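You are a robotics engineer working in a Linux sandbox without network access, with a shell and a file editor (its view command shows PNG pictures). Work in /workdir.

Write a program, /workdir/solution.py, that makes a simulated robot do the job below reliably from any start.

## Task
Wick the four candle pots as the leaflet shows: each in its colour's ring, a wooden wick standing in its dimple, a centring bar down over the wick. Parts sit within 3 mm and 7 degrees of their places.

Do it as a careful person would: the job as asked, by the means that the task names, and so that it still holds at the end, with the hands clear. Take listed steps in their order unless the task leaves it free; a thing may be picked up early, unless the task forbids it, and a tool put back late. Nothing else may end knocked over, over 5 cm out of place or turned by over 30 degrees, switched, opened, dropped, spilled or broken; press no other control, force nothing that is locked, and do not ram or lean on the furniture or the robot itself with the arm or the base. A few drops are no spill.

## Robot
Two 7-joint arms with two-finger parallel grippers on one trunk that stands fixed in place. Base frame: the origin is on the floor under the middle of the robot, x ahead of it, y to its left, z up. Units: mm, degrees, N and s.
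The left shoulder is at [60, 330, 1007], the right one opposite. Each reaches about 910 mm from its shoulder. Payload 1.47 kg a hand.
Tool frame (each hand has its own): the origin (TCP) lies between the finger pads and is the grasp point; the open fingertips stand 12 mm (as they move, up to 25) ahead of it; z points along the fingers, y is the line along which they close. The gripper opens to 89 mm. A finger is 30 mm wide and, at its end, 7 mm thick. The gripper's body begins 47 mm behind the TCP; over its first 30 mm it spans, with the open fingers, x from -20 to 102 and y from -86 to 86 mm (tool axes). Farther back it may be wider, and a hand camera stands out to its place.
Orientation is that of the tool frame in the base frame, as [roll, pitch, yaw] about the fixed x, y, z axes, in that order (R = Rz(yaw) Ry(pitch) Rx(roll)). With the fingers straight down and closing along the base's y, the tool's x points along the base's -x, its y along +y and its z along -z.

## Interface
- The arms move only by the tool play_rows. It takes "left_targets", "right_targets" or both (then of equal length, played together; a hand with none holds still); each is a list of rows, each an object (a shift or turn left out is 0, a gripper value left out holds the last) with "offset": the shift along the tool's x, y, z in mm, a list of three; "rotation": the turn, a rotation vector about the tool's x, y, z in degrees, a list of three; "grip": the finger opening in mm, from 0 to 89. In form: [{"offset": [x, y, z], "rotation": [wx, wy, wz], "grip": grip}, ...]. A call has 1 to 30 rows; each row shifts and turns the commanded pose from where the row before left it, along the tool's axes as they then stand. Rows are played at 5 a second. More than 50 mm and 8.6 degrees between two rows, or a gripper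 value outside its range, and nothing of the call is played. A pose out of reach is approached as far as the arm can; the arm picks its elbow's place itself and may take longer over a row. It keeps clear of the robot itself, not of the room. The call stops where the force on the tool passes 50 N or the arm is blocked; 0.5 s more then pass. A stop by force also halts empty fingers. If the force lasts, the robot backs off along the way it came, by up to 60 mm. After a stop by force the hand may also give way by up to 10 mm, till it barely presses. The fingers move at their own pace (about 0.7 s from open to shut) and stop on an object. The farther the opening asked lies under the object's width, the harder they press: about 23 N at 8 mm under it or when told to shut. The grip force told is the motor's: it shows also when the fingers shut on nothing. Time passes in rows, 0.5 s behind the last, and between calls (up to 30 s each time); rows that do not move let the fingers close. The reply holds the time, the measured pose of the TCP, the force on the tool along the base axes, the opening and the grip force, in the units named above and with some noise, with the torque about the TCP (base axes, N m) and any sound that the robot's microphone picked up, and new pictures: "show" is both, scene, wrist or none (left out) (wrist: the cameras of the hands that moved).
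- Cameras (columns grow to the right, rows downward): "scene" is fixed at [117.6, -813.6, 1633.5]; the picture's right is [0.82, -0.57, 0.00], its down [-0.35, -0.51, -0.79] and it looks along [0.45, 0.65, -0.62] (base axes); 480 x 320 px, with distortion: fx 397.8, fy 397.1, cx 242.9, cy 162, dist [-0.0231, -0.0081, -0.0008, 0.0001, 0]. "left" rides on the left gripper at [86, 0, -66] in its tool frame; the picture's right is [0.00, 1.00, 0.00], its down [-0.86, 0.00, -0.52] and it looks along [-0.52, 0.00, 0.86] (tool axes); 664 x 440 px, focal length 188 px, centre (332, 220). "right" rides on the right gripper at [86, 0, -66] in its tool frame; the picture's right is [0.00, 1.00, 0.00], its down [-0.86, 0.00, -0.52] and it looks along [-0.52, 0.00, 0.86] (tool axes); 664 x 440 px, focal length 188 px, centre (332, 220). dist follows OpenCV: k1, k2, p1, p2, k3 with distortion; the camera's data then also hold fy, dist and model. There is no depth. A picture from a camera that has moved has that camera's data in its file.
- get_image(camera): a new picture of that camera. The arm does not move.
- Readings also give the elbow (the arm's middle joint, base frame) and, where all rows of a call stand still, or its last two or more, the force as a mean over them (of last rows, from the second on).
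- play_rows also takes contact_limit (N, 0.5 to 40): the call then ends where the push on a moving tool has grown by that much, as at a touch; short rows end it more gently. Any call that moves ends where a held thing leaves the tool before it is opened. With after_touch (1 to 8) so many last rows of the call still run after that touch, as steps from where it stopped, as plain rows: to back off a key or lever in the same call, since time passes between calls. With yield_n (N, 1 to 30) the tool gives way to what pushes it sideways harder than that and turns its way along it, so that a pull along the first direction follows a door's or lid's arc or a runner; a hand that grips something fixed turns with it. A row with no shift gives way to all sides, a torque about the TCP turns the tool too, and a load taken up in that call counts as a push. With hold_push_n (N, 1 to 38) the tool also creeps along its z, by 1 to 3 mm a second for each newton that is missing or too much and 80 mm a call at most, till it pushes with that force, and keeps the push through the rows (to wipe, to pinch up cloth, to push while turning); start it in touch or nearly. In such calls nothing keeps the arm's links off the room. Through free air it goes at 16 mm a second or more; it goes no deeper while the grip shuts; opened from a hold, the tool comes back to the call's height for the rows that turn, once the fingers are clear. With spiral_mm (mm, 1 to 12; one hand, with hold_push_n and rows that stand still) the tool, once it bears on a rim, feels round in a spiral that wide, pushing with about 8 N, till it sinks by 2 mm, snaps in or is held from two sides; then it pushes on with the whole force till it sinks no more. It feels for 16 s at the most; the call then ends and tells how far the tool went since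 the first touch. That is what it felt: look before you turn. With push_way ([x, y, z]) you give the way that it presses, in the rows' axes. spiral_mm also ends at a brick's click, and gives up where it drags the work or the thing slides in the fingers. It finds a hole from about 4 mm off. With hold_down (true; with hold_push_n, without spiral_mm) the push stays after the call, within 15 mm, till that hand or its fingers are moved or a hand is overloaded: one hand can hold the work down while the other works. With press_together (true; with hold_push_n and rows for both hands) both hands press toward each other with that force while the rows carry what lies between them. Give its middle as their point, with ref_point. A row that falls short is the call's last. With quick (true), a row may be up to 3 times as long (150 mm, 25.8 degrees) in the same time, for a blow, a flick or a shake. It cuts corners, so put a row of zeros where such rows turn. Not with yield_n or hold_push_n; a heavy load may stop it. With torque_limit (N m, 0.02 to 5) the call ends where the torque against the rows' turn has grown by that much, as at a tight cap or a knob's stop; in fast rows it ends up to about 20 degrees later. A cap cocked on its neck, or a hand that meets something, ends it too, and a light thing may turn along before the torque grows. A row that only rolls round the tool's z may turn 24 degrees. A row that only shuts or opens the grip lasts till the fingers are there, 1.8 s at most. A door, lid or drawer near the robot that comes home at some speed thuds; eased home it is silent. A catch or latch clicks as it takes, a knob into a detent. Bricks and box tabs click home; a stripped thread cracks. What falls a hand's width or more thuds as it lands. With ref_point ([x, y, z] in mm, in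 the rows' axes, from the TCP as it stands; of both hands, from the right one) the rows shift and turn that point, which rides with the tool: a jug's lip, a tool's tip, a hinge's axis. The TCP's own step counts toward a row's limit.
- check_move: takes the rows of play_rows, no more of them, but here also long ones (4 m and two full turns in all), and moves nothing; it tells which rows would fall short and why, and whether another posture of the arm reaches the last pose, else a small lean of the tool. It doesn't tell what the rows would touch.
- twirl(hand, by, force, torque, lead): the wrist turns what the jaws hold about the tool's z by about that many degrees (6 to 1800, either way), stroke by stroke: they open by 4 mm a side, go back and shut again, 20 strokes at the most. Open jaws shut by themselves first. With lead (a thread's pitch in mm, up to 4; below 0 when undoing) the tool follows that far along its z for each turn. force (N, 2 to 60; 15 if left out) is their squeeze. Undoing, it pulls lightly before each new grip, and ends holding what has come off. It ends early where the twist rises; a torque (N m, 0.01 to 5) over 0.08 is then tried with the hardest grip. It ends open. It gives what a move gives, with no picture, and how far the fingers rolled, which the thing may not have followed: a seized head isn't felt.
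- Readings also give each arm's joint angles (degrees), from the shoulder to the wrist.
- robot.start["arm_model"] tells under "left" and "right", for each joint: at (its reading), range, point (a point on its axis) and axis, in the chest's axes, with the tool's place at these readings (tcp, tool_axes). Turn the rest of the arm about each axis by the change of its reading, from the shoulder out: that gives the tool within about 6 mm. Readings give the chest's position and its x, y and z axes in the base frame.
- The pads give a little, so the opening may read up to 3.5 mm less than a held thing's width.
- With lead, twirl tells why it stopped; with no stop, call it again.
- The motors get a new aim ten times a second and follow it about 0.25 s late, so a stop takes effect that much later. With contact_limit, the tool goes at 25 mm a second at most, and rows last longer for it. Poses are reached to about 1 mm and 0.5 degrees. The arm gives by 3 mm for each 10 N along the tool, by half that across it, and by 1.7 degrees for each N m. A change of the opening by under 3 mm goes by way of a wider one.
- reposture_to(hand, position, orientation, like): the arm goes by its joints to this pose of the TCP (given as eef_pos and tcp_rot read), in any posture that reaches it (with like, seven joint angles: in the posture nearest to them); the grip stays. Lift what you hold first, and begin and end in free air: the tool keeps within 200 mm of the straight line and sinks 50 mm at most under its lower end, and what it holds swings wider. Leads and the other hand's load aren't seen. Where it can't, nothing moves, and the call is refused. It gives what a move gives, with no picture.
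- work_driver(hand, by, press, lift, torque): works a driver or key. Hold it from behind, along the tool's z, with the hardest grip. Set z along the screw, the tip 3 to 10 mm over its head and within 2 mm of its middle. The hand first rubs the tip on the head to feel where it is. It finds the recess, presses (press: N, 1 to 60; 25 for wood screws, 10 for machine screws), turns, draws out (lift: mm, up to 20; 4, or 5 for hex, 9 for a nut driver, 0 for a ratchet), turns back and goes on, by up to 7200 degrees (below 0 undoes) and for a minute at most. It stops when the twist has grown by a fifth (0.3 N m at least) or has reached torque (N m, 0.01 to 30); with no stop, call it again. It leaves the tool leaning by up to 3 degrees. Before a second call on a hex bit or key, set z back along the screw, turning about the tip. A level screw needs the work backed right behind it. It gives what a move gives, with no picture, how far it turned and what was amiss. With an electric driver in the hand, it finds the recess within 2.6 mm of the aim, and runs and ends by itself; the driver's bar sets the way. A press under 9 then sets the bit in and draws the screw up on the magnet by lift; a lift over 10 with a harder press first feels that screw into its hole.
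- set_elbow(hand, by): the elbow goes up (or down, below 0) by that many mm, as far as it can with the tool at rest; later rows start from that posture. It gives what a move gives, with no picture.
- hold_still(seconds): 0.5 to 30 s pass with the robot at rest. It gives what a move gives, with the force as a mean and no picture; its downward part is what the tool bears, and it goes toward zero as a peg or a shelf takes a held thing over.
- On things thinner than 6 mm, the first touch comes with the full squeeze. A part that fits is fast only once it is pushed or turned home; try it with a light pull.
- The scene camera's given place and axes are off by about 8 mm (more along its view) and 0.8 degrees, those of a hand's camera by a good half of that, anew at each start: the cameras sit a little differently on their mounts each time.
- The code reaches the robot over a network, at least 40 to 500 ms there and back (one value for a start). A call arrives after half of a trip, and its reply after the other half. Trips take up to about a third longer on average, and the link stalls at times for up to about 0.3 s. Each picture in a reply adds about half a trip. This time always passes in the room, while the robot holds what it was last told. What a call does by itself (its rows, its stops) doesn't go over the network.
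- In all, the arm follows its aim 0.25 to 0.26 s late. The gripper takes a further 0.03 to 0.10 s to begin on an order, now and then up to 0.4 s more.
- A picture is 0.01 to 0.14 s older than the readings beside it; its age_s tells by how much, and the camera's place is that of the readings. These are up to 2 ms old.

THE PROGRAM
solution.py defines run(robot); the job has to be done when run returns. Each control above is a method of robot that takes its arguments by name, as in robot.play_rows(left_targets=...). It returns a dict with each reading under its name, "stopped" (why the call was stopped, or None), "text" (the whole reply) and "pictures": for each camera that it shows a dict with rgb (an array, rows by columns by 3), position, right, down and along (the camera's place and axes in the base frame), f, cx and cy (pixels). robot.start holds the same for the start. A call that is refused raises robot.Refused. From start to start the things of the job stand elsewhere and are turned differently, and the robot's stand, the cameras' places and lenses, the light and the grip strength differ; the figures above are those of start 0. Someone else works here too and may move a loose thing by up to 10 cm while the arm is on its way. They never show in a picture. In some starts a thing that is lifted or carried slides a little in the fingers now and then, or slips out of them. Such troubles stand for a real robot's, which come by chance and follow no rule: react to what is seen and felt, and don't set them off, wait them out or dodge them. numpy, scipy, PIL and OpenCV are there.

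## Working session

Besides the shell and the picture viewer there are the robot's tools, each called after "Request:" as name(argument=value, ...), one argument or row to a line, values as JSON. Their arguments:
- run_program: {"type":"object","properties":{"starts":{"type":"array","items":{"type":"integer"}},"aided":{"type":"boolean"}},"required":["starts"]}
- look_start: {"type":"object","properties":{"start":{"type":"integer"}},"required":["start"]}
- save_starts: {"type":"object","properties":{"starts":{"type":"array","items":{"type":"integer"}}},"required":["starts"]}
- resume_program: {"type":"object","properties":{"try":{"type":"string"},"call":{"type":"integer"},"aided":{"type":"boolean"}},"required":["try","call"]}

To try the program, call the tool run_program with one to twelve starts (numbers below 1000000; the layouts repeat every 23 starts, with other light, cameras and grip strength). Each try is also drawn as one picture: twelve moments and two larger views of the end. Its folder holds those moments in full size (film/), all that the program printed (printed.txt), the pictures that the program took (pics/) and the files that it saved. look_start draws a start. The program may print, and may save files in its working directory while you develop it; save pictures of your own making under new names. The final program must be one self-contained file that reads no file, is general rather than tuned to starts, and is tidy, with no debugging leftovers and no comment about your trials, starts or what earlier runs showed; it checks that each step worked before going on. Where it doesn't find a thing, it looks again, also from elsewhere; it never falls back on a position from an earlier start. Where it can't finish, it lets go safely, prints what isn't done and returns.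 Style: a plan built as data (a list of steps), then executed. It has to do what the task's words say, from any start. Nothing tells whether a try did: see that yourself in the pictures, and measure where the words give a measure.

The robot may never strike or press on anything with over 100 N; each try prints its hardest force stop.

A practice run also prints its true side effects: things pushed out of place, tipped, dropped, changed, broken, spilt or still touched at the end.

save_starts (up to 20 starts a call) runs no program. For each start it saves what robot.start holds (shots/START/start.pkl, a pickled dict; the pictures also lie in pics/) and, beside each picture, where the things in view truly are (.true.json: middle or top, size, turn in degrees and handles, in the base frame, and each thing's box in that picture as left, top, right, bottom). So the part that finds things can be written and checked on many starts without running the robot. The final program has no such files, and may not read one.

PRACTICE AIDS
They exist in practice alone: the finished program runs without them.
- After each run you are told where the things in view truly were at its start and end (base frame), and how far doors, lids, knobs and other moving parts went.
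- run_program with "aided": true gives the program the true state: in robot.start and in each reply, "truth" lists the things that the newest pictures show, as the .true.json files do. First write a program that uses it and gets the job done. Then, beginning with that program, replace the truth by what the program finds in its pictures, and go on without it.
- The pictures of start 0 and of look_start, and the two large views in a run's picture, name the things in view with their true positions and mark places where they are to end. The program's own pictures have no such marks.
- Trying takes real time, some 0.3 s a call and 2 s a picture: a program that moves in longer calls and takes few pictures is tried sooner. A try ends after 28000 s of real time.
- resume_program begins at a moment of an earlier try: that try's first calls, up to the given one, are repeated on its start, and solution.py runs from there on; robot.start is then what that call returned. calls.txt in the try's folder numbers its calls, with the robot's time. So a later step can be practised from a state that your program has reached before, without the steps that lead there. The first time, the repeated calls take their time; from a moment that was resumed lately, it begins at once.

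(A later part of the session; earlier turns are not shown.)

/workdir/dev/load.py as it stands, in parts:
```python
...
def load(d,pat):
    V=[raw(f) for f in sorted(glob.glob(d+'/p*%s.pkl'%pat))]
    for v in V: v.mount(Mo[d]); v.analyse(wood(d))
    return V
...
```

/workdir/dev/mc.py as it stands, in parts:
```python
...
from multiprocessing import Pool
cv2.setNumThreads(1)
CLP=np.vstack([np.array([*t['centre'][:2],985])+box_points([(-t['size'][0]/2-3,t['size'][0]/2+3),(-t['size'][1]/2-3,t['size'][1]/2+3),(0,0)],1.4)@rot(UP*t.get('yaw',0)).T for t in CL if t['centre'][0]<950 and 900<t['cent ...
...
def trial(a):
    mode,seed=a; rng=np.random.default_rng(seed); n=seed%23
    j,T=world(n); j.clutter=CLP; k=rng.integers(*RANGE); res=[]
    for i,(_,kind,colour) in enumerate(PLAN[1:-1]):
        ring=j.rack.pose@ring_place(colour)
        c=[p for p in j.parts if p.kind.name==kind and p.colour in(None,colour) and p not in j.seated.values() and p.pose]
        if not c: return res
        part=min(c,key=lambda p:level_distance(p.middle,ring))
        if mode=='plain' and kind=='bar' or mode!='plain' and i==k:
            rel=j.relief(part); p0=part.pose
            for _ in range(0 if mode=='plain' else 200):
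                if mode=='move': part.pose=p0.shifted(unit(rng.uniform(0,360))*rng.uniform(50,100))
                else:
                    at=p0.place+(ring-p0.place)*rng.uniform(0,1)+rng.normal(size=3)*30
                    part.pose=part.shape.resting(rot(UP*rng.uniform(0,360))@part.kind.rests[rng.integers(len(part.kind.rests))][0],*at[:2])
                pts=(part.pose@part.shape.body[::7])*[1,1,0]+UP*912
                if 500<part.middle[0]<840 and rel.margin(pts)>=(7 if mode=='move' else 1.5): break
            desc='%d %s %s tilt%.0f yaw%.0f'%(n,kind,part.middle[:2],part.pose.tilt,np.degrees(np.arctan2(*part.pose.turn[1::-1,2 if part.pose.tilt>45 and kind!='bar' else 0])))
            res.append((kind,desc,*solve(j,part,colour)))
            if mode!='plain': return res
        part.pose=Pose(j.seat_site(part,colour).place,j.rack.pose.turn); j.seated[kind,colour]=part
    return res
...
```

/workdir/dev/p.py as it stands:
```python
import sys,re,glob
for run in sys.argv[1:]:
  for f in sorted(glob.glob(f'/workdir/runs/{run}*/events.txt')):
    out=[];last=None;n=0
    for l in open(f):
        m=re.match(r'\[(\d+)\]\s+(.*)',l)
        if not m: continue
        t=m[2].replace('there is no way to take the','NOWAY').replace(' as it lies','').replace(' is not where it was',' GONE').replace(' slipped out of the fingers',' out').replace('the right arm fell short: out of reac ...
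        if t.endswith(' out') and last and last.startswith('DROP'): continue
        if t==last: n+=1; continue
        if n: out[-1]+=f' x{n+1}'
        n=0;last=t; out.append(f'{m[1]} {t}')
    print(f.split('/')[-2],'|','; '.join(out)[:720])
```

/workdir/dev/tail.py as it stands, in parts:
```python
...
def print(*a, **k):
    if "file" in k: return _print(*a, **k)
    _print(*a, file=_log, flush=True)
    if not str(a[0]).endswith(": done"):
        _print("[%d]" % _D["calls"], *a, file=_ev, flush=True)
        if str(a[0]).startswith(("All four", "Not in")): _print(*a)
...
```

Request:
run_program(
  starts=[0,3,6,13,19,22],
  aided=true,
)

```text
start 0: the program ran to its end; ended at 1715 s after 737 calls; force stops 0; side effects: pot bar on the floor; pot bar on the floor; picture: runs/016_start0/film.png
truly, at the start (base frame, mm): pouring rack middle [681.0, -144.0, 920.0], turned -76.0 degrees; pink candle pot middle [739.0, -397.0, 935.0], turned -99.0 degrees; wooden wick middle [544.0, -17.0, 946.0], turned -84.0 degrees; centring bar middle [536.0, 27.0, 917.0], turned 1.0 degrees; yellow candle pot middle [614.0, -539.0, 935.0], turned -66.0 degrees; wooden wick middle [531.0, -89.0, 946.0], turned -90.0 degrees; centring bar middle [620.0, 169.0, 917.0], turned -3.0 degrees; green candle pot middle [704.0, -481.0, 935.0], turned -95.0 degrees; wooden wick middle [544.0, -169.0, 946.0], turned -122.0 degrees; centring bar middle [550.0, 86.0, 917.0], turned -3.0 degrees; blue candle pot middle [620.0, -395.0, 935.0], turned -118.0 degrees; wooden wick middle [550.0, -227.0, 946.0], turned -75.0 degrees; centring bar middle [689.0, 82.0, 917.0], turned 32.0 degrees
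truly, at the end (base frame, mm): pouring rack middle [681.0, -144.0, 920.0], turned -76.0 degrees; pink candle pot middle [656.0, -27.0, 947.0], turned -99.0 degrees; wooden wick middle [656.0, -27.0, 963.0], turned -85.0 degrees; centring bar middle [469.0, 68.0, 7.0], turned -164.0 degrees; yellow candle pot middle [676.0, -104.0, 947.0], turned -96.0 degrees; wooden wick middle [675.0, -104.0, 963.0], turned -90.0 degrees; centring bar middle [675.0, -104.0, 974.0], turned 104.0 degrees; green candle pot middle [696.0, -182.0, 947.0], turned -55.0 degrees; wooden wick middle [696.0, -183.0, 963.0], turned -122.0 degrees; centring bar middle [437.0, 340.0, 7.0], turned -87.0 degrees; blue candle pot middle [715.0, -260.0, 947.0], turned -77.0 degrees; wooden wick middle [715.0, -260.0, 963.0], turned -75.0 degrees; centring bar middle [656.0, -27.0, 974.0], turned 104.0 degrees
truly, parts that move: top wax counter drawer slides from 0 (shut) to 475 (open) mm: 0 at the start, 0 to 0 on the way, 0 at the end
Not in place: bar at the green ring, bar at the blue ring

start 3: the program ran to its end; ended at 1213 s after 733 calls; force stops 0; side effects: pot bar on the floor; picture: runs/016_start3/film.png
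truly, at the start (base frame, mm): pouring rack middle [698.0, -140.0, 920.0], turned -85.0 degrees; pink candle pot middle [721.0, -412.0, 935.0], turned -80.0 degrees; wooden wick middle [535.0, -13.0, 946.0], turned -111.0 degrees; centring bar middle [547.0, 48.0, 917.0], turned 15.0 degrees; yellow candle pot middle [539.0, -514.0, 935.0], turned -74.0 degrees; wooden wick middle [602.0, -75.0, 946.0], turned -74.0 degrees; centring bar middle [635.0, 196.0, 917.0], turned -7.0 degrees; green candle pot middle [654.0, -502.0, 935.0], turned -76.0 degrees; wooden wick middle [542.0, -109.0, 946.0], turned -78.0 degrees; centring bar middle [727.0, 78.0, 917.0], turned 0.0 degrees; blue candle pot middle [539.0, -282.0, 935.0], turned -95.0 degrees; wooden wick middle [591.0, -185.0, 946.0], turned -62.0 degrees; centring bar middle [596.0, 130.0, 917.0], turned 22.0 degrees
truly, at the end (base frame, mm): pouring rack middle [698.0, -140.0, 920.0], turned -85.0 degrees; pink candle pot middle [691.0, -20.0, 947.0], turned -80.0 degrees; wooden wick middle [715.0, -260.0, 963.0], turned -111.0 degrees; centring bar middle [691.0, -20.0, 974.0], turned 95.0 degrees; yellow candle pot middle [699.0, -99.0, 947.0], turned -54.0 degrees; wooden wick middle [691.0, -20.0, 963.0], turned -73.0 degrees; centring bar middle [708.0, -179.0, 974.0], turned 96.0 degrees; green candle pot middle [707.0, -179.0, 947.0], turned -56.0 degrees; wooden wick middle [707.0, -179.0, 963.0], turned -78.0 degrees; centring bar middle [715.0, -260.0, 974.0], turned -85.0 degrees; blue candle pot middle [715.0, -260.0, 947.0], turned -74.0 degrees; wooden wick middle [698.0, -99.0, 963.0], turned -62.0 degrees; centring bar middle [250.0, 101.0, 7.0], turned -65.0 degrees
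truly, parts that move: top wax counter drawer slides from 0 (shut) to 475 (open) mm: 0 at the start, 0 to 0 on the way, 0 at the end
Not in place: bar at the yellow ring

start 6: the program ran to its end; ended at 911 s after 546 calls; force stops 0; side effects: none; picture: runs/016_start6/film.png
truly, at the start (base frame, mm): pouring rack middle [697.0, -151.0, 920.0], turned -76.0 degrees; pink candle pot middle [762.0, -389.0, 935.0], turned -68.0 degrees; wooden wick middle [520.0, -23.0, 946.0], turned -95.0 degrees; centring bar middle [551.0, 57.0, 917.0], turned -14.0 degrees; yellow candle pot middle [560.0, -513.0, 935.0], turned -68.0 degrees; wooden wick middle [561.0, -72.0, 946.0], turned -118.0 degrees; centring bar middle [588.0, 170.0, 917.0], turned -3.0 degrees; green candle pot middle [687.0, -512.0, 935.0], turned -75.0 degrees; wooden wick middle [525.0, -119.0, 946.0], turned -87.0 degrees; centring bar middle [664.0, 77.0, 917.0], turned 26.0 degrees; blue candle pot middle [559.0, -402.0, 935.0], turned -81.0 degrees; wooden wick middle [536.0, -257.0, 946.0], turned -108.0 degrees; centring bar middle [666.0, 131.0, 917.0], turned 0.0 degrees
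truly, at the end (base frame, mm): pouring rack middle [697.0, -151.0, 920.0], turned -76.0 degrees; pink candle pot middle [672.0, -34.0, 947.0], turned -68.0 degrees; wooden wick middle [731.0, -267.0, 963.0], turned -95.0 degrees; centring bar middle [672.0, -34.0, 974.0], turned 105.0 degrees; yellow candle pot middle [692.0, -112.0, 947.0], turned -29.0 degrees; wooden wick middle [671.0, -33.0, 963.0], turned -120.0 degrees; centring bar middle [550.0, 70.0, 917.0], turned 81.0 degrees; green candle pot middle [711.0, -189.0, 947.0], turned -45.0 degrees; wooden wick middle [692.0, -112.0, 963.0], turned -88.0 degrees; centring bar middle [711.0, -189.0, 974.0], turned 104.0 degrees; blue candle pot middle [731.0, -267.0, 947.0], turned -51.0 degrees; wooden wick middle [711.0, -189.0, 963.0], turned -108.0 degrees; centring bar middle [693.0, -112.0, 974.0], turned 104.0 degrees
truly, parts that move: top wax counter drawer slides from 0 (shut) to 475 (open) mm: 0 at the start, 0 to 0 on the way, 0 at the end
Not in place: bar at the blue ring

start 13: the program ran to its end; ended at 1331 s after 694 calls; force stops 0; side effects: pot bar on the floor; picture: runs/016_start13/film.png
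truly, at the start (base frame, mm): pouring rack middle [677.0, -158.0, 920.0], turned -84.0 degrees; pink candle pot middle [745.0, -399.0, 935.0], turned -107.0 degrees; wooden wick middle [585.0, -33.0, 946.0], turned -85.0 degrees; centring bar middle [559.0, 52.0, 917.0], turned 3.0 degrees; yellow candle pot middle [593.0, -509.0, 935.0], turned -98.0 degrees; wooden wick middle [521.0, -160.0, 946.0], turned -95.0 degrees; centring bar middle [554.0, 96.0, 917.0], turned 7.0 degrees; green candle pot middle [687.0, -484.0, 935.0], turned -74.0 degrees; wooden wick middle [583.0, -155.0, 946.0], turned -77.0 degrees; centring bar middle [801.0, -36.0, 917.0], turned 31.0 degrees; blue candle pot middle [543.0, -398.0, 935.0], turned -82.0 degrees; wooden wick middle [548.0, -231.0, 946.0], turned -57.0 degrees; centring bar middle [597.0, 163.0, 917.0], turned 22.0 degrees
truly, at the end (base frame, mm): pouring rack middle [677.0, -158.0, 920.0], turned -84.0 degrees; pink candle pot middle [669.0, -39.0, 947.0], turned -107.0 degrees; wooden wick middle [669.0, -39.0, 963.0], turned -85.0 degrees; centring bar middle [202.0, -224.0, 7.0], turned 177.0 degrees; yellow candle pot middle [679.0, -118.0, 947.0], turned -78.0 degrees; wooden wick middle [695.0, -277.0, 963.0], turned -95.0 degrees; centring bar middle [680.0, -119.0, 974.0], turned 96.0 degrees; green candle pot middle [687.0, -198.0, 947.0], turned -44.0 degrees; wooden wick middle [679.0, -119.0, 963.0], turned -77.0 degrees; centring bar middle [669.0, -39.0, 974.0], turned 96.0 degrees; blue candle pot middle [694.0, -277.0, 947.0], turned -73.0 degrees; wooden wick middle [686.0, -198.0, 963.0], turned -59.0 degrees; centring bar middle [686.0, -198.0, 974.0], turned 96.0 degrees
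truly, parts that move: top wax counter drawer slides from 0 (shut) to 475 (open) mm: 0 at the start, 0 to 0 on the way, 0 at the end
Not in place: bar at the blue ring

start 19: the program ran to its end; ended at 2014 s after 842 calls; force stops 0; side effects: pot bar on the floor; pot bar on the floor; picture: runs/016_start19/film.png
truly, at the start (base frame, mm): pouring rack middle [695.0, -153.0, 920.0], turned -96.0 degrees; pink candle pot middle [719.0, -368.0, 935.0], turned -88.0 degrees; wooden wick middle [518.0, -130.0, 946.0], turned -69.0 degrees; centring bar middle [550.0, 41.0, 917.0], turned -19.0 degrees; yellow candle pot middle [596.0, -494.0, 935.0], turned -119.0 degrees; wooden wick middle [563.0, -64.0, 946.0], turned -114.0 degrees; centring bar middle [584.0, 179.0, 917.0], turned 10.0 degrees; green candle pot middle [709.0, -523.0, 935.0], turned -67.0 degrees; wooden wick middle [565.0, -146.0, 946.0], turned -104.0 degrees; centring bar middle [730.0, 52.0, 917.0], turned -10.0 degrees; blue candle pot middle [602.0, -402.0, 935.0], turned -109.0 degrees; wooden wick middle [562.0, -273.0, 946.0], turned -98.0 degrees; centring bar middle [643.0, 118.0, 917.0], turned -28.0 degrees
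truly, at the end (base frame, mm): pouring rack middle [695.0, -153.0, 920.0], turned -96.0 degrees; pink candle pot middle [711.0, -34.0, 947.0], turned -90.0 degrees; wooden wick middle [688.0, -273.0, 963.0], turned -69.0 degrees; centring bar middle [426.0, 144.0, 7.0], turned 138.0 degrees; yellow candle pot middle [703.0, -114.0, 947.0], turned -109.0 degrees; wooden wick middle [710.0, -35.0, 963.0], turned -68.0 degrees; centring bar middle [-509.0, 126.0, 7.0], turned -34.0 degrees; green candle pot middle [695.0, -193.0, 947.0], turned -48.0 degrees; wooden wick middle [704.0, -115.0, 963.0], turned -99.0 degrees; centring bar middle [711.0, -35.0, 974.0], turned 84.0 degrees; blue candle pot middle [688.0, -273.0, 947.0], turned -100.0 degrees; wooden wick middle [695.0, -193.0, 963.0], turned -97.0 degrees; centring bar middle [704.0, -114.0, 974.0], turned 84.0 degrees
truly, parts that move: top wax counter drawer slides from 0 (shut) to 475 (open) mm: 0 at the start, 0 to 0 on the way, 0 at the end
Not in place: bar at the green ring, bar at the blue ring

start 22: the program ran to its end; ended at 1594 s after 776 calls; force stops 0; side effects: pot bar on the floor; pot bar on the floor; picture: runs/016_start22/film.png
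truly, at the start (base frame, mm): pouring rack middle [713.0, -167.0, 920.0], turned -98.0 degrees; pink candle pot middle [753.0, -400.0, 935.0], turned -95.0 degrees; wooden wick middle [521.0, -59.0, 946.0], turned -77.0 degrees; centring bar middle [582.0, 20.0, 917.0], turned 9.0 degrees; yellow candle pot middle [615.0, -519.0, 935.0], turned -81.0 degrees; wooden wick middle [592.0, -36.0, 946.0], turned -118.0 degrees; centring bar middle [551.0, 161.0, 917.0], turned -9.0 degrees; green candle pot middle [707.0, -505.0, 935.0], turned -75.0 degrees; wooden wick middle [590.0, -151.0, 946.0], turned -84.0 degrees; centring bar middle [566.0, 97.0, 917.0], turned 6.0 degrees; blue candle pot middle [599.0, -284.0, 935.0], turned -92.0 degrees; wooden wick middle [549.0, -225.0, 946.0], turned -94.0 degrees; centring bar middle [684.0, 79.0, 917.0], turned -7.0 degrees
truly, at the end (base frame, mm): pouring rack middle [713.0, -167.0, 920.0], turned -98.0 degrees; pink candle pot middle [734.0, -49.0, 947.0], turned -95.0 degrees; wooden wick middle [702.0, -288.0, 963.0], turned -76.0 degrees; centring bar middle [195.0, 175.0, 7.0], turned 59.0 degrees; yellow candle pot middle [724.0, -128.0, 947.0], turned -80.0 degrees; wooden wick middle [734.0, -50.0, 963.0], turned -119.0 degrees; centring bar middle [724.0, -127.0, 974.0], turned 82.0 degrees; green candle pot middle [713.0, -209.0, 947.0], turned -74.0 degrees; wooden wick middle [724.0, -128.0, 963.0], turned -84.0 degrees; centring bar middle [545.0, -251.0, 10.0], turned 122.0 degrees; blue candle pot middle [702.0, -287.0, 947.0], turned -72.0 degrees; wooden wick middle [713.0, -208.0, 963.0], turned -94.0 degrees; centring bar middle [734.0, -49.0, 974.0], turned 82.0 degrees
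truly, parts that move: top wax counter drawer slides from 0 (shut) to 475 (open) mm: 0 at the start, 0 to 0 on the way, -0 at the end
Not in place: bar at the green ring, bar at the blue ring
```

```bash
cd /workdir && python dev/p.py 016; python - <<'E'
import pickle,glob
for r in sorted(glob.glob('/workdir/runs/016*')):
    seen=0; out=[]
    for f in sorted(glob.glob(r+'/v*.pkl')):
        T=pickle.load(open(f,'rb'))['truth']; B=[t for t in T if 'centring' in t['name'] and 'centre' in t]
        n=sum(t['centre'][2]<800 for t in B)
        if n>seen: seen=n; out.append(f[-8:-4])
    print(r[-11:],'first seen on the floor at',out)
E
```

```text
016_start0 | 105 blue pot GONE; 282 DROP bar 0.17; 317 bar UNSEEN x2; 347 DROP bar 0.16; 364 NOWAY bar x2; 414 bar UNSEEN; 442 NOWAY bar; 473 bar UNSEEN x3; 536 NOWAY bar; 555 bar UNSEEN x2; 578 unwound [-97.3, 24.6, 129.5, 89.1, -24.4, 97.1, 28.3] [9.6, ; 596 bar UNSEEN; 609 NOWAY bar; 640 bar UNSEEN x3; 680 seat bar green: not done; 681 seat bar blue: not done; 698 inspect: not done; 699 seat bar green: not done; 700 seat bar blue: not done; 717 inspect: not done; 718 seat bar green: not done; 719 seat bar blue: not done; 736 inspect: not done; 737 Not in place: bar at green ring, bar at blue ring
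016_start13 | 317 DROP bar 0.37; 334 NOWAY bar; 365 bar UNSEEN; 407 DROP bar 0.15; 467 bar UNSEEN; 492 NOWAY bar; 523 bar UNSEEN; 527 unwound [-94.1, 25.7, 128.2, 89.0, -26.1, 97.5, 29.7] [9.1, ; 551 NOWAY bar; 582 bar UNSEEN; 607 NOWAY bar; 638 bar UNSEEN; 640 seat bar blue: not done; 657 inspect: not done; 658 seat bar blue: not done; 675 inspect: not done; 676 seat bar blue: not done; 693 inspect: not done; 694 Not in place: bar at blue ring
016_start19 | 297 DROP bar 0.09; 332 bar UNSEEN x2; 389 DROP bar 0.18; 424 bar UNSEEN; 449 NOWAY bar; 504 bar UNSEEN x3; 543 NOWAY bar x3; 597 unwound [-106.8, 20.7, 133.6, 89.9, -19.3, 94.7, 23.9] [9.2,; 627 bar UNSEEN x2; 672 seat bar green: not done; 690 bar UNSEEN x2; 710 NOWAY bar x2; 784 bar UNSEEN; 786 seat bar blue: not done; 803 inspect: not done; 804 seat bar green: not done; 805 seat bar blue: not done; 822 inspect: not done; 823 seat bar green: not done; 824 seat bar blue: not done; 841 inspect: not done; 842 Not in place: bar at green ring, bar at blue ring
016_start22 | 298 DROP bar 0.14; 335 bar UNSEEN x2; 368 DROP bar 0.17; 403 bar UNSEEN x2; 435 slid bar 3mm 3deg; 439 slid bar 4mm 3deg; 476 NOWAY bar x6; 585 bar UNSEEN; 622 NOWAY bar; 653 bar UNSEEN; 655 seat bar green: not done; 673 bar UNSEEN; 677 unwound [-108.0, 19.7, 134.1, 90.0, -18.2, 94.5, 23.6] [10.5; 677 NOWAY bar x3; 717 seat bar blue: not done; 735 inspect: not done; 736 seat bar green: not done; 737 seat bar blue: not done; 755 inspect: not done; 756 seat bar green: not done; 757 seat bar blue: not done; 775 inspect: not done; 776 Not in place: bar at green ring, bar at blue ring
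016_start3 | 79 green pot GONE; 258 DROP bar 0.06; 316 DROP bar 0.22; 333 NOWAY bar x2; 377 bar UNSEEN; 378 relay bar r w14 t90>90; 381 bar GONE; 401 NOWAY bar; 402 relay bar l w74 t89>0; 420 bar has shifted; 421 relay bar l w74 t89>0; 424 bar GONE; 426 ['left forearm leant on something, up to 29 N']; 427 ['left forearm leant on something, up to 31 N', 'hardest pre; 428 ['left forearm leant on something, up to 26 N', 'hardest pre; 430 ['left forearm leant on something, up to 47 N', 'hardest pre; 430 left arm fell short: stopped in row 2 (left hand): arm was b; 431 ['left forearm leant on something, up to 8 N', 'hardest pres; 432 ['left forearm leant on something, up to 38 N', 'hardest pre x2; 436 left arm fell short: stoppe
016_start6 | 249 DROP bar 0.02; 326 DROP bar 0.06; 343 relay bar r w74 t90>0; 389 slid bar 4mm 1deg; 403 relay bar l w74 t90>0; 415 ['left forearm leant on something, up to 30 N', 'stops so fa; 415 left arm fell short: stopped in row 8 (left hand): arm was b; 416 ['left forearm leant on something, up to 13 N', 'stops so fa; 416 relay bar l w74 t90>0; 417 ['left forearm leant on something, up to 9 N', 'stops so far; 446 ['left forearm leant on something, up to 17 N', 'stops so fa; 446 left arm fell short: stopped in row 2 (left hand): arm was b; 447 ['left forearm leant on something, up to 7 N', 'stops so far; 448 ['left forearm leant on something, up to 21 N', 'stops so fa; 452 ['left forearm leant on something, up to 20 N'
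/016_start0 first seen on the floor at ['0289', '0354']
016_start13 first seen on the floor at ['0324']
016_start19 first seen on the floor at ['0304', '0396']
016_start22 first seen on the floor at ['0305', '0375']
/016_start3 first seen on the floor at ['0323']
/016_start6 first seen on the floor at []
```

```bash
cd /workdir && grep -E '^ *#[0-9]+ l |choose.*left' runs/016_start6/log.txt | sed -e 's/ F \[[^]]*\]//' -e 's/  */ /g' -e "s/\['left forearm leant on something, up to/LEANT/" -e "s/, '.*'\]//" -e 's/stopped in row/STOP/' -e 's/(left hand): the arm was blocked[^L]*//' | cut -c1-170 | head -64
```

```text
 #0 l t0.0 [ 367. 136.9 1219.4] h-180 l0 w88.8 st542 J [ 65 -17 -25 90 -7 105 -140] [65.2, 374.9, 1302.1]
 #1 l t2.5 [ 518.9 170. 1470.3] h-180 l-60 w88.8 st582 J [ 59 -14 -20 74 -39 70 -146] [62.2, 363.5, 1301.4]
 choose bar [503.8 274. 920. ] tilt 90 left h-125 l50 w74 m0.8 -> [550. 70. 915.] None
 #405 l t685.1 [ 419.8 100. 1250.8] h-180 l-0 w88.8 st602 J [ 55 2 -23 67 1 111 -148] [111.2, 294.3, 1301.0]
 #406 l t688.3 [ 501. 60.5 1168.8] h-89 l-0 w88.8 st603 J [ 56 15 -32 66 8 101 -63] [150.0, 244.2, 1276.5]
 #407 l t689.9 [ 581.3 89.9 1060. ] h-70 l15 w88.8 st535 J [ 50 12 -34 92 20 70 -58] [150.4, 265.6, 1283.6]
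 #408 l t691.1 [ 581.1 89.8 1059.7] h-70 l15 w88.8 st534 J [ 50 12 -34 92 20 70 -58] [150.4, 266.6, 1284.8]
 #409 l t693.0 [ 599.1 28.9 1090.7] h-35 l30 w88.8 st502 J [ 60 6 -33 102 10 44 -13] [124.3, 278.0, 1293.6]
 #410 l t694.2 [ 599.2 29.1 1090.7] h-35 l30 w88.8 st502 J [ 60 6 -33 102 10 43 -13] [122.5, 279.9, 1292.5]
 #411 l t696.0 [ 650.3 79.8 1049.7] h-10 l42 w88.8 st459 J [ 69 10 -46 113 -9 19 23] [129.0, 265.2, 1290.9]
 #412 l t697.2 [ 650.2 79.6 1050.1] h-10 l42 w88.8 st459 J [ 69 10 -46 113 -9 19 23] [129.0, 265.2, 1290.9]
 #413 l t699.1 [ 599.6 110.5 1060.3] h20 l20 w88.8 st521 J [ 71 13 -49 96 -5 60 46] [129.9, 249.5, 1281.0]
 #414 l t700.3 [ 599.7 110.9 1060.4] h20 l20 w88.8 st522 J [ 71 13 -49 96 -4 61 46] [130.0, 250.4, 1285.9]
 #415 l t704.0 [ 575.5 164.5 1053.6] h-24 l28 w86.1 st424 STOP 8 
 #416 l t705.0 [ 575.9 165. 1053.9] h-24 l28 w86.1 st425 ['the left forearm leant on something, up to 13 N' J [ 75 -13 -54 121 -14 39 3] [89.6, 378.5, 1301.6]
 choose bar [503.8 274. 920. ] tilt 90 left h55 l-30 w74 m-2.1 -> [550. 70. 915.] None
 #417 l t713.0 [ 509. 281.9 1045.9] h55 l-30 w86.1 st526 ['the left forearm leant on something, up to 9 N' J [ 46 17 -62 93 34 103 38] [168.0, 282.0, 1279.2]
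 #418 l t714.2 [508.6 280.9 979.7] h55 l-30 w86.1 st497 ['stops so far: 1'] J [ 47 20 -62 101 36 95 33] [179.3, 266.1, 1273.3]
 #419 l t715.4 [508.6 281.3 980.1] h55 l-30 w86.1 st497 ['stops so far: 1'] J [ 47 20 -62 101 36 95 33] [179.3, 266.1, 1273.3]
 #420 l t716.8 [508.6 281.3 980.1] h55 l-30 w86.1 st497 ['stops so far: 1'] J [ 47 20 -62 101 36 95 33] [179.3, 266.1, 1273.3]
 #421 l t718.1 [511.9 286.9 966.3] h55 l-30 w86.1 st495 ['stops so far: 1'] J [ 46 22 -61 101 37 94 31] [188.2, 267.0, 1268.8]
 #422 l t719.1 [512.6 288.4 966.8] h55 l-30 w86.1 st496 ['stops so far: 1'] J [ 45 22 -61 101 37 94 31] [186.1, 269.9, 1268.9]
 #423 l t721.5 [512.7 289.2 934.5] h55 l-30 w86.1 st484 ['stops so far: 1'] J [ 44 24 -59 104 38 91 29] [196.1, 261.8, 1261.4]
 #424 l t722.7 [512.7 289.2 934.5] h55 l-30 w86.1 st484 ['stops so far: 1'] J [ 44 24 -59 104 38 91 29] [196.1, 261.8, 1261.4]
 #425 l t724.3 [512.7 289.2 934.6] h55 l-30 w74.0 st484 ['stops so far: 1'] J [ 44 24 -59 104 38 91 29] [196.1, 261.8, 1261.4]
 #426 l t725.5 [513. 289.7 954.7] h55 l-30 w74.0 st492 heldErr [ 1.4 1.8 -0.1] tilt 90 ['stops so far: 1'] J [ 44 23 -60 102 37 93 30] [190.2, 262.8, 1269.1]
 #427 l t726.7 [513.1 289.6 954.5] h55 l-30 w74.0 st492 heldErr [1.3 1.9 0.1] tilt 90 ['stops so far: 1'] J [ 44 23 -60 102 37 93 30] [190.2, 262.8, 1269.1]
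 #428 l t728.0 [512.6 289.5 966.6] h55 l-30 w74.0 st496 heldErr [ 1.8 2.8 -0.3] tilt 90 ['stops so far: 1'] J [ 44 22 -60 101 36 94 31] [185.4, 270.4, 1269.7]
 #429 l t731.6 [537.1 70.8 967.6] h-10 l52 w74.0 st317 heldErr [ 0.9 -0.1 3.4] tilt 8 ['stops so far: 1'] J [ 72 -4 -44 134 -97 16 106] [99.8, 325.0, 1302.4]
 #430 l t732.8 [537.3 70.5 967.3] h-10 l52 w74.0 st317 heldErr [ 0.7 -0.8 3.7] tilt 8 ['stops so far: 1'] J [ 72 -4 -44 134 -97 16 106] [100.2, 321.1, 1301.5]
 #431 l t734.0 [538.1 72.9 952.9] h-10 l52 w74.0 st313 heldErr [0.9 0.4 3. ] tilt 8 ['stops so far: 1'] J [ 71 -1 -45 133 -104 14 114] [103.9, 311.1, 1300.5]
 #432 l t735.0 [537.6 71.9 952.6] h-10 l52 w74.0 st313 heldErr [0.4 0.4 3.3] tilt 8 ['stops so far: 1'] J [ 71 -1 -44 133 -103 14 114] [103.9, 311.1, 1300.5]
 #433 l t736.0 [539.1 72.5 953.8] h-10 l52 w74.0 st314 heldErr [ 0.9 -0.2 3.1] tilt 8 ['stops so far: 1'] J [ 71 -1 -45 133 -103 14 113] [103.9, 311.1, 1300.5]
 #434 l t736.9 [537.9 72. 952.6] h-10 l52 w74.0 st314 heldErr [0.2 0.2 3.4] tilt 8 ['stops so far: 1'] J [ 71 -1 -44 133 -102 14 112] [103.9, 311.1, 1300.5]
 #435 l t738.1 [537.9 72.3 946.3] h-10 l52 w74.0 st312 heldErr [ 0.1 -0. 3.6] tilt 8 ['stops so far: 1'] J [ 71 0 -44 133 -106 14 116] [104.7, 308.7, 1299.2]
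 #436 l t739.1 [538. 72.4 947.3] h-10 l52 w74.0 st312 heldErr [ 1. -0.1 3.6] tilt 8 ['stops so far: 1'] J [ 71 0 -44 133 -105 14 116] [106.4, 305.0, 1297.3]
 #437 l t741.0 [538.5 72. 932.9] h-10 l52 w74.0 st312 STOP 5 (left hand): touch; the commanded pose now lies on th heldErr [0.5 0.2 3. ] tilt 8 ['stops so far: 1'] J [ 71
 #438 l t742.4 [538. 72.5 932.8] h-10 l52 w81.8 st311 ['stops so far: 1'] J [ 71 2 -44 132 -110 13 122] [110.8, 293.7, 1294.2]
 #439 l t743.5 [537.5 72.6 944.2] h-10 l52 w81.8 st312 ['stops so far: 1'] J [ 71 0 -44 133 -106 14 117] [105.3, 303.8, 1302.2]
 #440 l t744.5 [538.7 71.2 962.5] h-10 l52 w81.8 st316 ['stops so far: 1'] J [ 70 -3 -43 133 -100 14 109] [102.3, 319.9, 1301.2]
 #441 l t746.0 [ 537.8 72.7 1045.4] h-10 l52 w81.8 st339 ['stops so far: 1'] J [ 71 -14 -40 133 -77 23 82] [80.2, 372.9, 1301.5]
 #442 l t747.4 [ 469.4 34. 1045.5] h-15 l30 w88.8 st391 ['stops so far: 1'] J [ 86 -18 -42 127 -38 45 50] [91.8, 388.6, 1298.7]
 #443 l t748.6 [ 469.7 34. 1045.5] h-15 l30 w88.8 st391 ['stops so far: 1'] J [ 86 -18 -42 127 -38 45 50] [91.8, 388.6, 1298.7]
 #444 l t750.1 [ 521.7 77.7 1043.9] h-15 l30 w88.8 st402 ['stops so far: 1'] J [ 87 -17 -52 125 -35 41 40] [98.4, 386.2, 1298.3]
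 #445 l t751.3 [ 521.7 77.3 1044.3] h-15 l30 w88.8 st403 ['stops so far: 1'] J [ 87 -17 -52 125 -35 41 40] [98.4, 386.2, 1298.3]
 #446 l t752.5 [ 520.9 78.3 1043.8] h-15 l30 w88.8 st402 STOP 2 
 #447 l t753.5 [ 521.3 78.8 1044.9] h-15 l30 w88.8 st402 ['the left forearm leant on something, up to 7 N' J [ 87 -17 -52 125 -35 41 40] [97.9, 386.1, 1297.0]
 #448 l t754.7 [ 469.9 35.3 1046.2] h-15 l30 w88.8 st391 ['the left forearm leant on something, up to 21 N' J [ 86 -19 -42 127 -38 45 50] [90.8, 389.0, 1297.3]
 #449 l t755.9 [ 469.7 34.6 1046.1] h-15 l30 w88.8 st391 ['stops so far: 2'] J [ 86 -19 -42 127 -38 45 50] [90.8, 389.0, 1297.3]
 #450 l t757.2 [ 521.3 76.8 1044.9] h-16 l30 w88.8 st403 ['stops so far: 2'] J [ 87 -17 -52 125 -35 41 39] [99.0, 386.2, 1298.8]
 #451 l t758.4 [ 521.5 77.4 1044.8] h-15 l30 w88.8 st403 ['stops so far: 2'] J [ 87 -17 -52 125 -35 41 39] [99.0, 386.2, 1298.8]
 #452 l t759.7 [ 520.4 77.9 1043.9] h-16 l30 w88.8 st402 STOP 2 
 #453 l t760.6 [ 520. 77.6 1045.9] h-16 l30 w88.8 st403 ['the left forearm leant on something, up to 6 N' J [ 87 -17 -52 125 -35 42 39] [98.9, 386.7, 1297.6]
 #454 l t761.8 [ 470. 36.9 1045. ] h-15 l30 w88.8 st389 ['the left forearm leant on something, up to 16 N' J [ 85 -19 -42 128 -38 45 50] [86.6, 389.8, 1298.9]
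 #455 l t763.0 [ 469.8 36.4 1045.1] h-15 l30 w88.8 st389 ['stops so far: 3'] J [ 86 -19 -42 128 -38 45 50] [90.9, 389.4, 1297.6]
 #456 l t764.4 [ 522.9 76.2 1044.6] h-15 l30 w88.8 st405 ['stops so far: 3'] J [ 87 -16 -52 124 -34 41 39] [96.8, 380.7, 1298.5]
 #457 l t765.6 [ 522.8 76.4 1044.8] h-15 l30 w88.8 st404 ['stops so far: 3'] J [ 87 -16 -52 125 -34 41 39] [98.8, 383.0, 1296.5]
 #458 l t766.9 [ 520.3 79.7 1043.8] h-15 l30 w88.8 st401 STOP 2 
 #459 l t767.8 [ 519.9 79.4 1045.5] h-15 l30 w88.8 st402 ['the left forearm leant on something, up to 10 N' J [ 86 -17 -51 125 -35 42 39] [95.6, 386.3, 1296.3]
 #460 l t769.2 [ 469.8 35.1 1046. ] h-15 l30 w88.8 st391 ['the left forearm leant on something, up to 19 N' J [ 85 -18 -42 127 -37 45 49] [90.9, 387.2, 1294.7]
 #461 l t770.4 [ 470. 35.2 1045.8] h-15 l30 w88.8 st391 ['stops so far: 4'] J [ 85 -18 -42 127 -37 45 49] [90.9, 387.2, 1294.7]
 #462 l t771.8 [ 521.4 78.1 1043.8] h-15 l30 w88.8 st402 ['stops so far: 4'] J [ 86 -17 -51 125 -34 41 39] [97.5, 387.1, 1295.7]
 #463 l t773.0 [ 521.7 78.9 1043.7] h-15 l30 w88.8 st402 ['stops so far: 4'] J [ 86 -17 -51 125 -34 41 39] [97.8, 387.5, 1295.5]
 #464 l t775.0 [ 517.4 78.8 1043. ] h-16 l30 w88.8 st399 STOP 2 
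```

View /workdir/runs/016_start6/film.png

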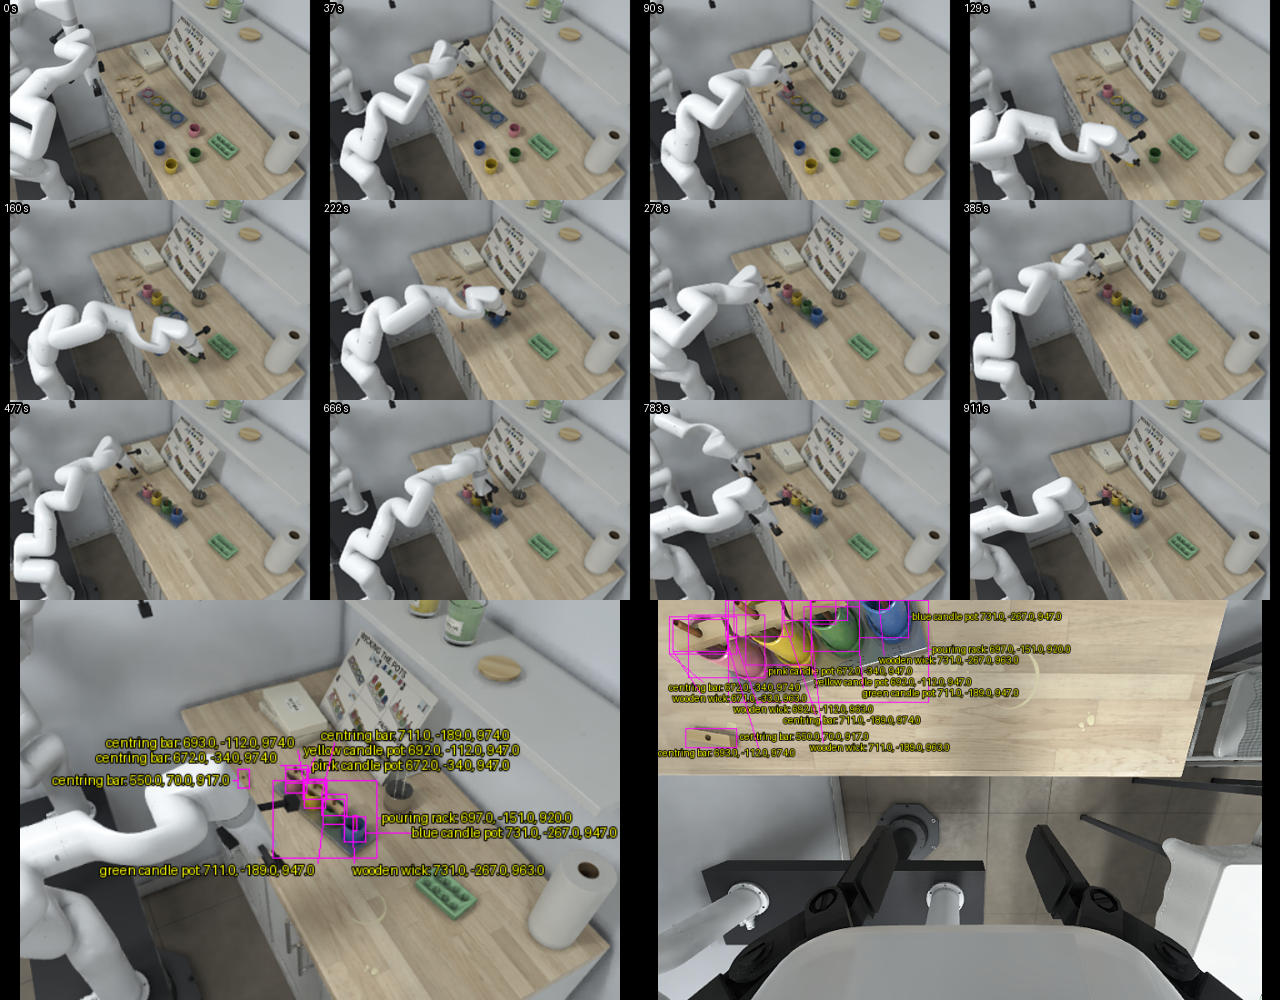

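```bash
cd /workdir && sed -i 's/^    j,T=world(n); j.clutter=CLP; k=/    j,T=world(n); j.clutter=CLP; j.arms=j.arms[:ARMS]; k=/' dev/mc.py dev/mc2.py && sed -i 's/^cv2.setNumThreads(1)/cv2.setNumThreads(1); import os; ARMS=int(os.environ.get("ARMS",2))/' dev/mc.py && export OMP_NUM_THREADS=1 && (ARMS=1 python dev/mc.py move 230 8,12; ARMS=2 python dev/mc.py move 230 8,12 | head -3 | tail -1;  ARMS=1 python dev/mc.py move 115 0,8) | cut -c1-150
```

```text
pot 0 failed 0 relay 0 left 0
wick 0 failed 0 relay 0 left 0
bar 230 failed 3 relay 14 left 0
3 bar [815.  86.] tilt0 yaw0  NONE
10 bar [769.  94.] tilt0 yaw-10  NONE
19 bar [794.  80.] tilt0 yaw-10  NONE
bar 230 failed 3 relay 14 left 0
pot 48 failed 0 relay 0 left 0
wick 67 failed 0 relay 0 left 0
bar 0 failed 0 relay 0 left 0
```

```bash
cd /workdir && export OMP_NUM_THREADS=1; ARMS=1 python dev/mc2.py fall 69 8,12 | cut -c1-150; cat dev/wall.py | head -20; grep -h -o -E "(right|left) [a-z ]+ leant on something" runs/0*/log.txt | sort | uniq -c; grep -l "leant on" runs/0*/log.txt
```

```text
bar 69 failed 10 relays 100 left 0
s5 bar [658.  28. 921.] rack[-187.  -18.] tilt168 yaw-125 1s  NONE
s11 bar [733.  13. 928.] rack[-150.   61.] tilt19 yaw-26 0s  NONE
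s12 bar [640. -93. 937.] rack[-83. -45.] tilt90 yaw91 1s  NONE
s34 bar [758.   5. 921.] rack[-139.   85.] tilt0 yaw-76 0s  NONE
s38 bar [705.  57. 920.] rack[-205.    1.] tilt90 yaw104 1s  NONE
s49 bar [744.  68. 920.] rack[-203.   59.] tilt90 yaw97 1s  NONE
s53 bar [ 792. -136.  913.] rack[16. 66.] tilt180 yaw105 0s  NONE
s57 bar [742.  69. 920.] rack[-205.   75.] tilt90 yaw146 1s  NONE
s60 bar [691.  39. 931.] rack[-179.   27.] tilt90 yaw-72 1s  NONE
s65 bar [733.   2. 934.] rack[-158.   16.] tilt180 yaw-20 0s  NONE
import pickle, numpy as np, cv2, sys
ims=[]
for s in (0,2,4,8,13,18,10,21):
    d=pickle.load(open(f'shots/{s}/start.pkl','rb')); p=d['pictures']['left']
    xs=np.arange(1000,300,-2.0); ys=np.arange(700,-100,-2.0)
    X,Y=np.meshgrid(xs,ys,indexing='ij'); P=np.stack([X,Y,X*0+910],-1)-p['position']
    z=P@p['along']; u=P@p['right']/z*188+332; v=P@p['down']/z*188+220
    im=cv2.remap(p['rgb'][:,:,::-1].copy(),u.astype('f'),v.astype('f'),cv2.INTER_CUBIC)
    for x in range(400,1001,100):
        for y in range(0,701,100): cv2.circle(im,(int((700-y)/2),int((1000-x)/2)),1,(0,0,255),-1)
    for y in range(0,701,100): cv2.putText(im,str(y),(int((700-y)/2)-10,340),0,0.35,(0,0,255),1)
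    ims.append(im); print(s,d['left_elbow'],d['left_joint angles'])
cv2.imwrite('m.png',np.vstack([np.hstack(ims[:4]),np.hstack(ims[4:])]))
    114 left forearm leant on something
runs/016_start3/log.txt
runs/016_start6/log.txt
```

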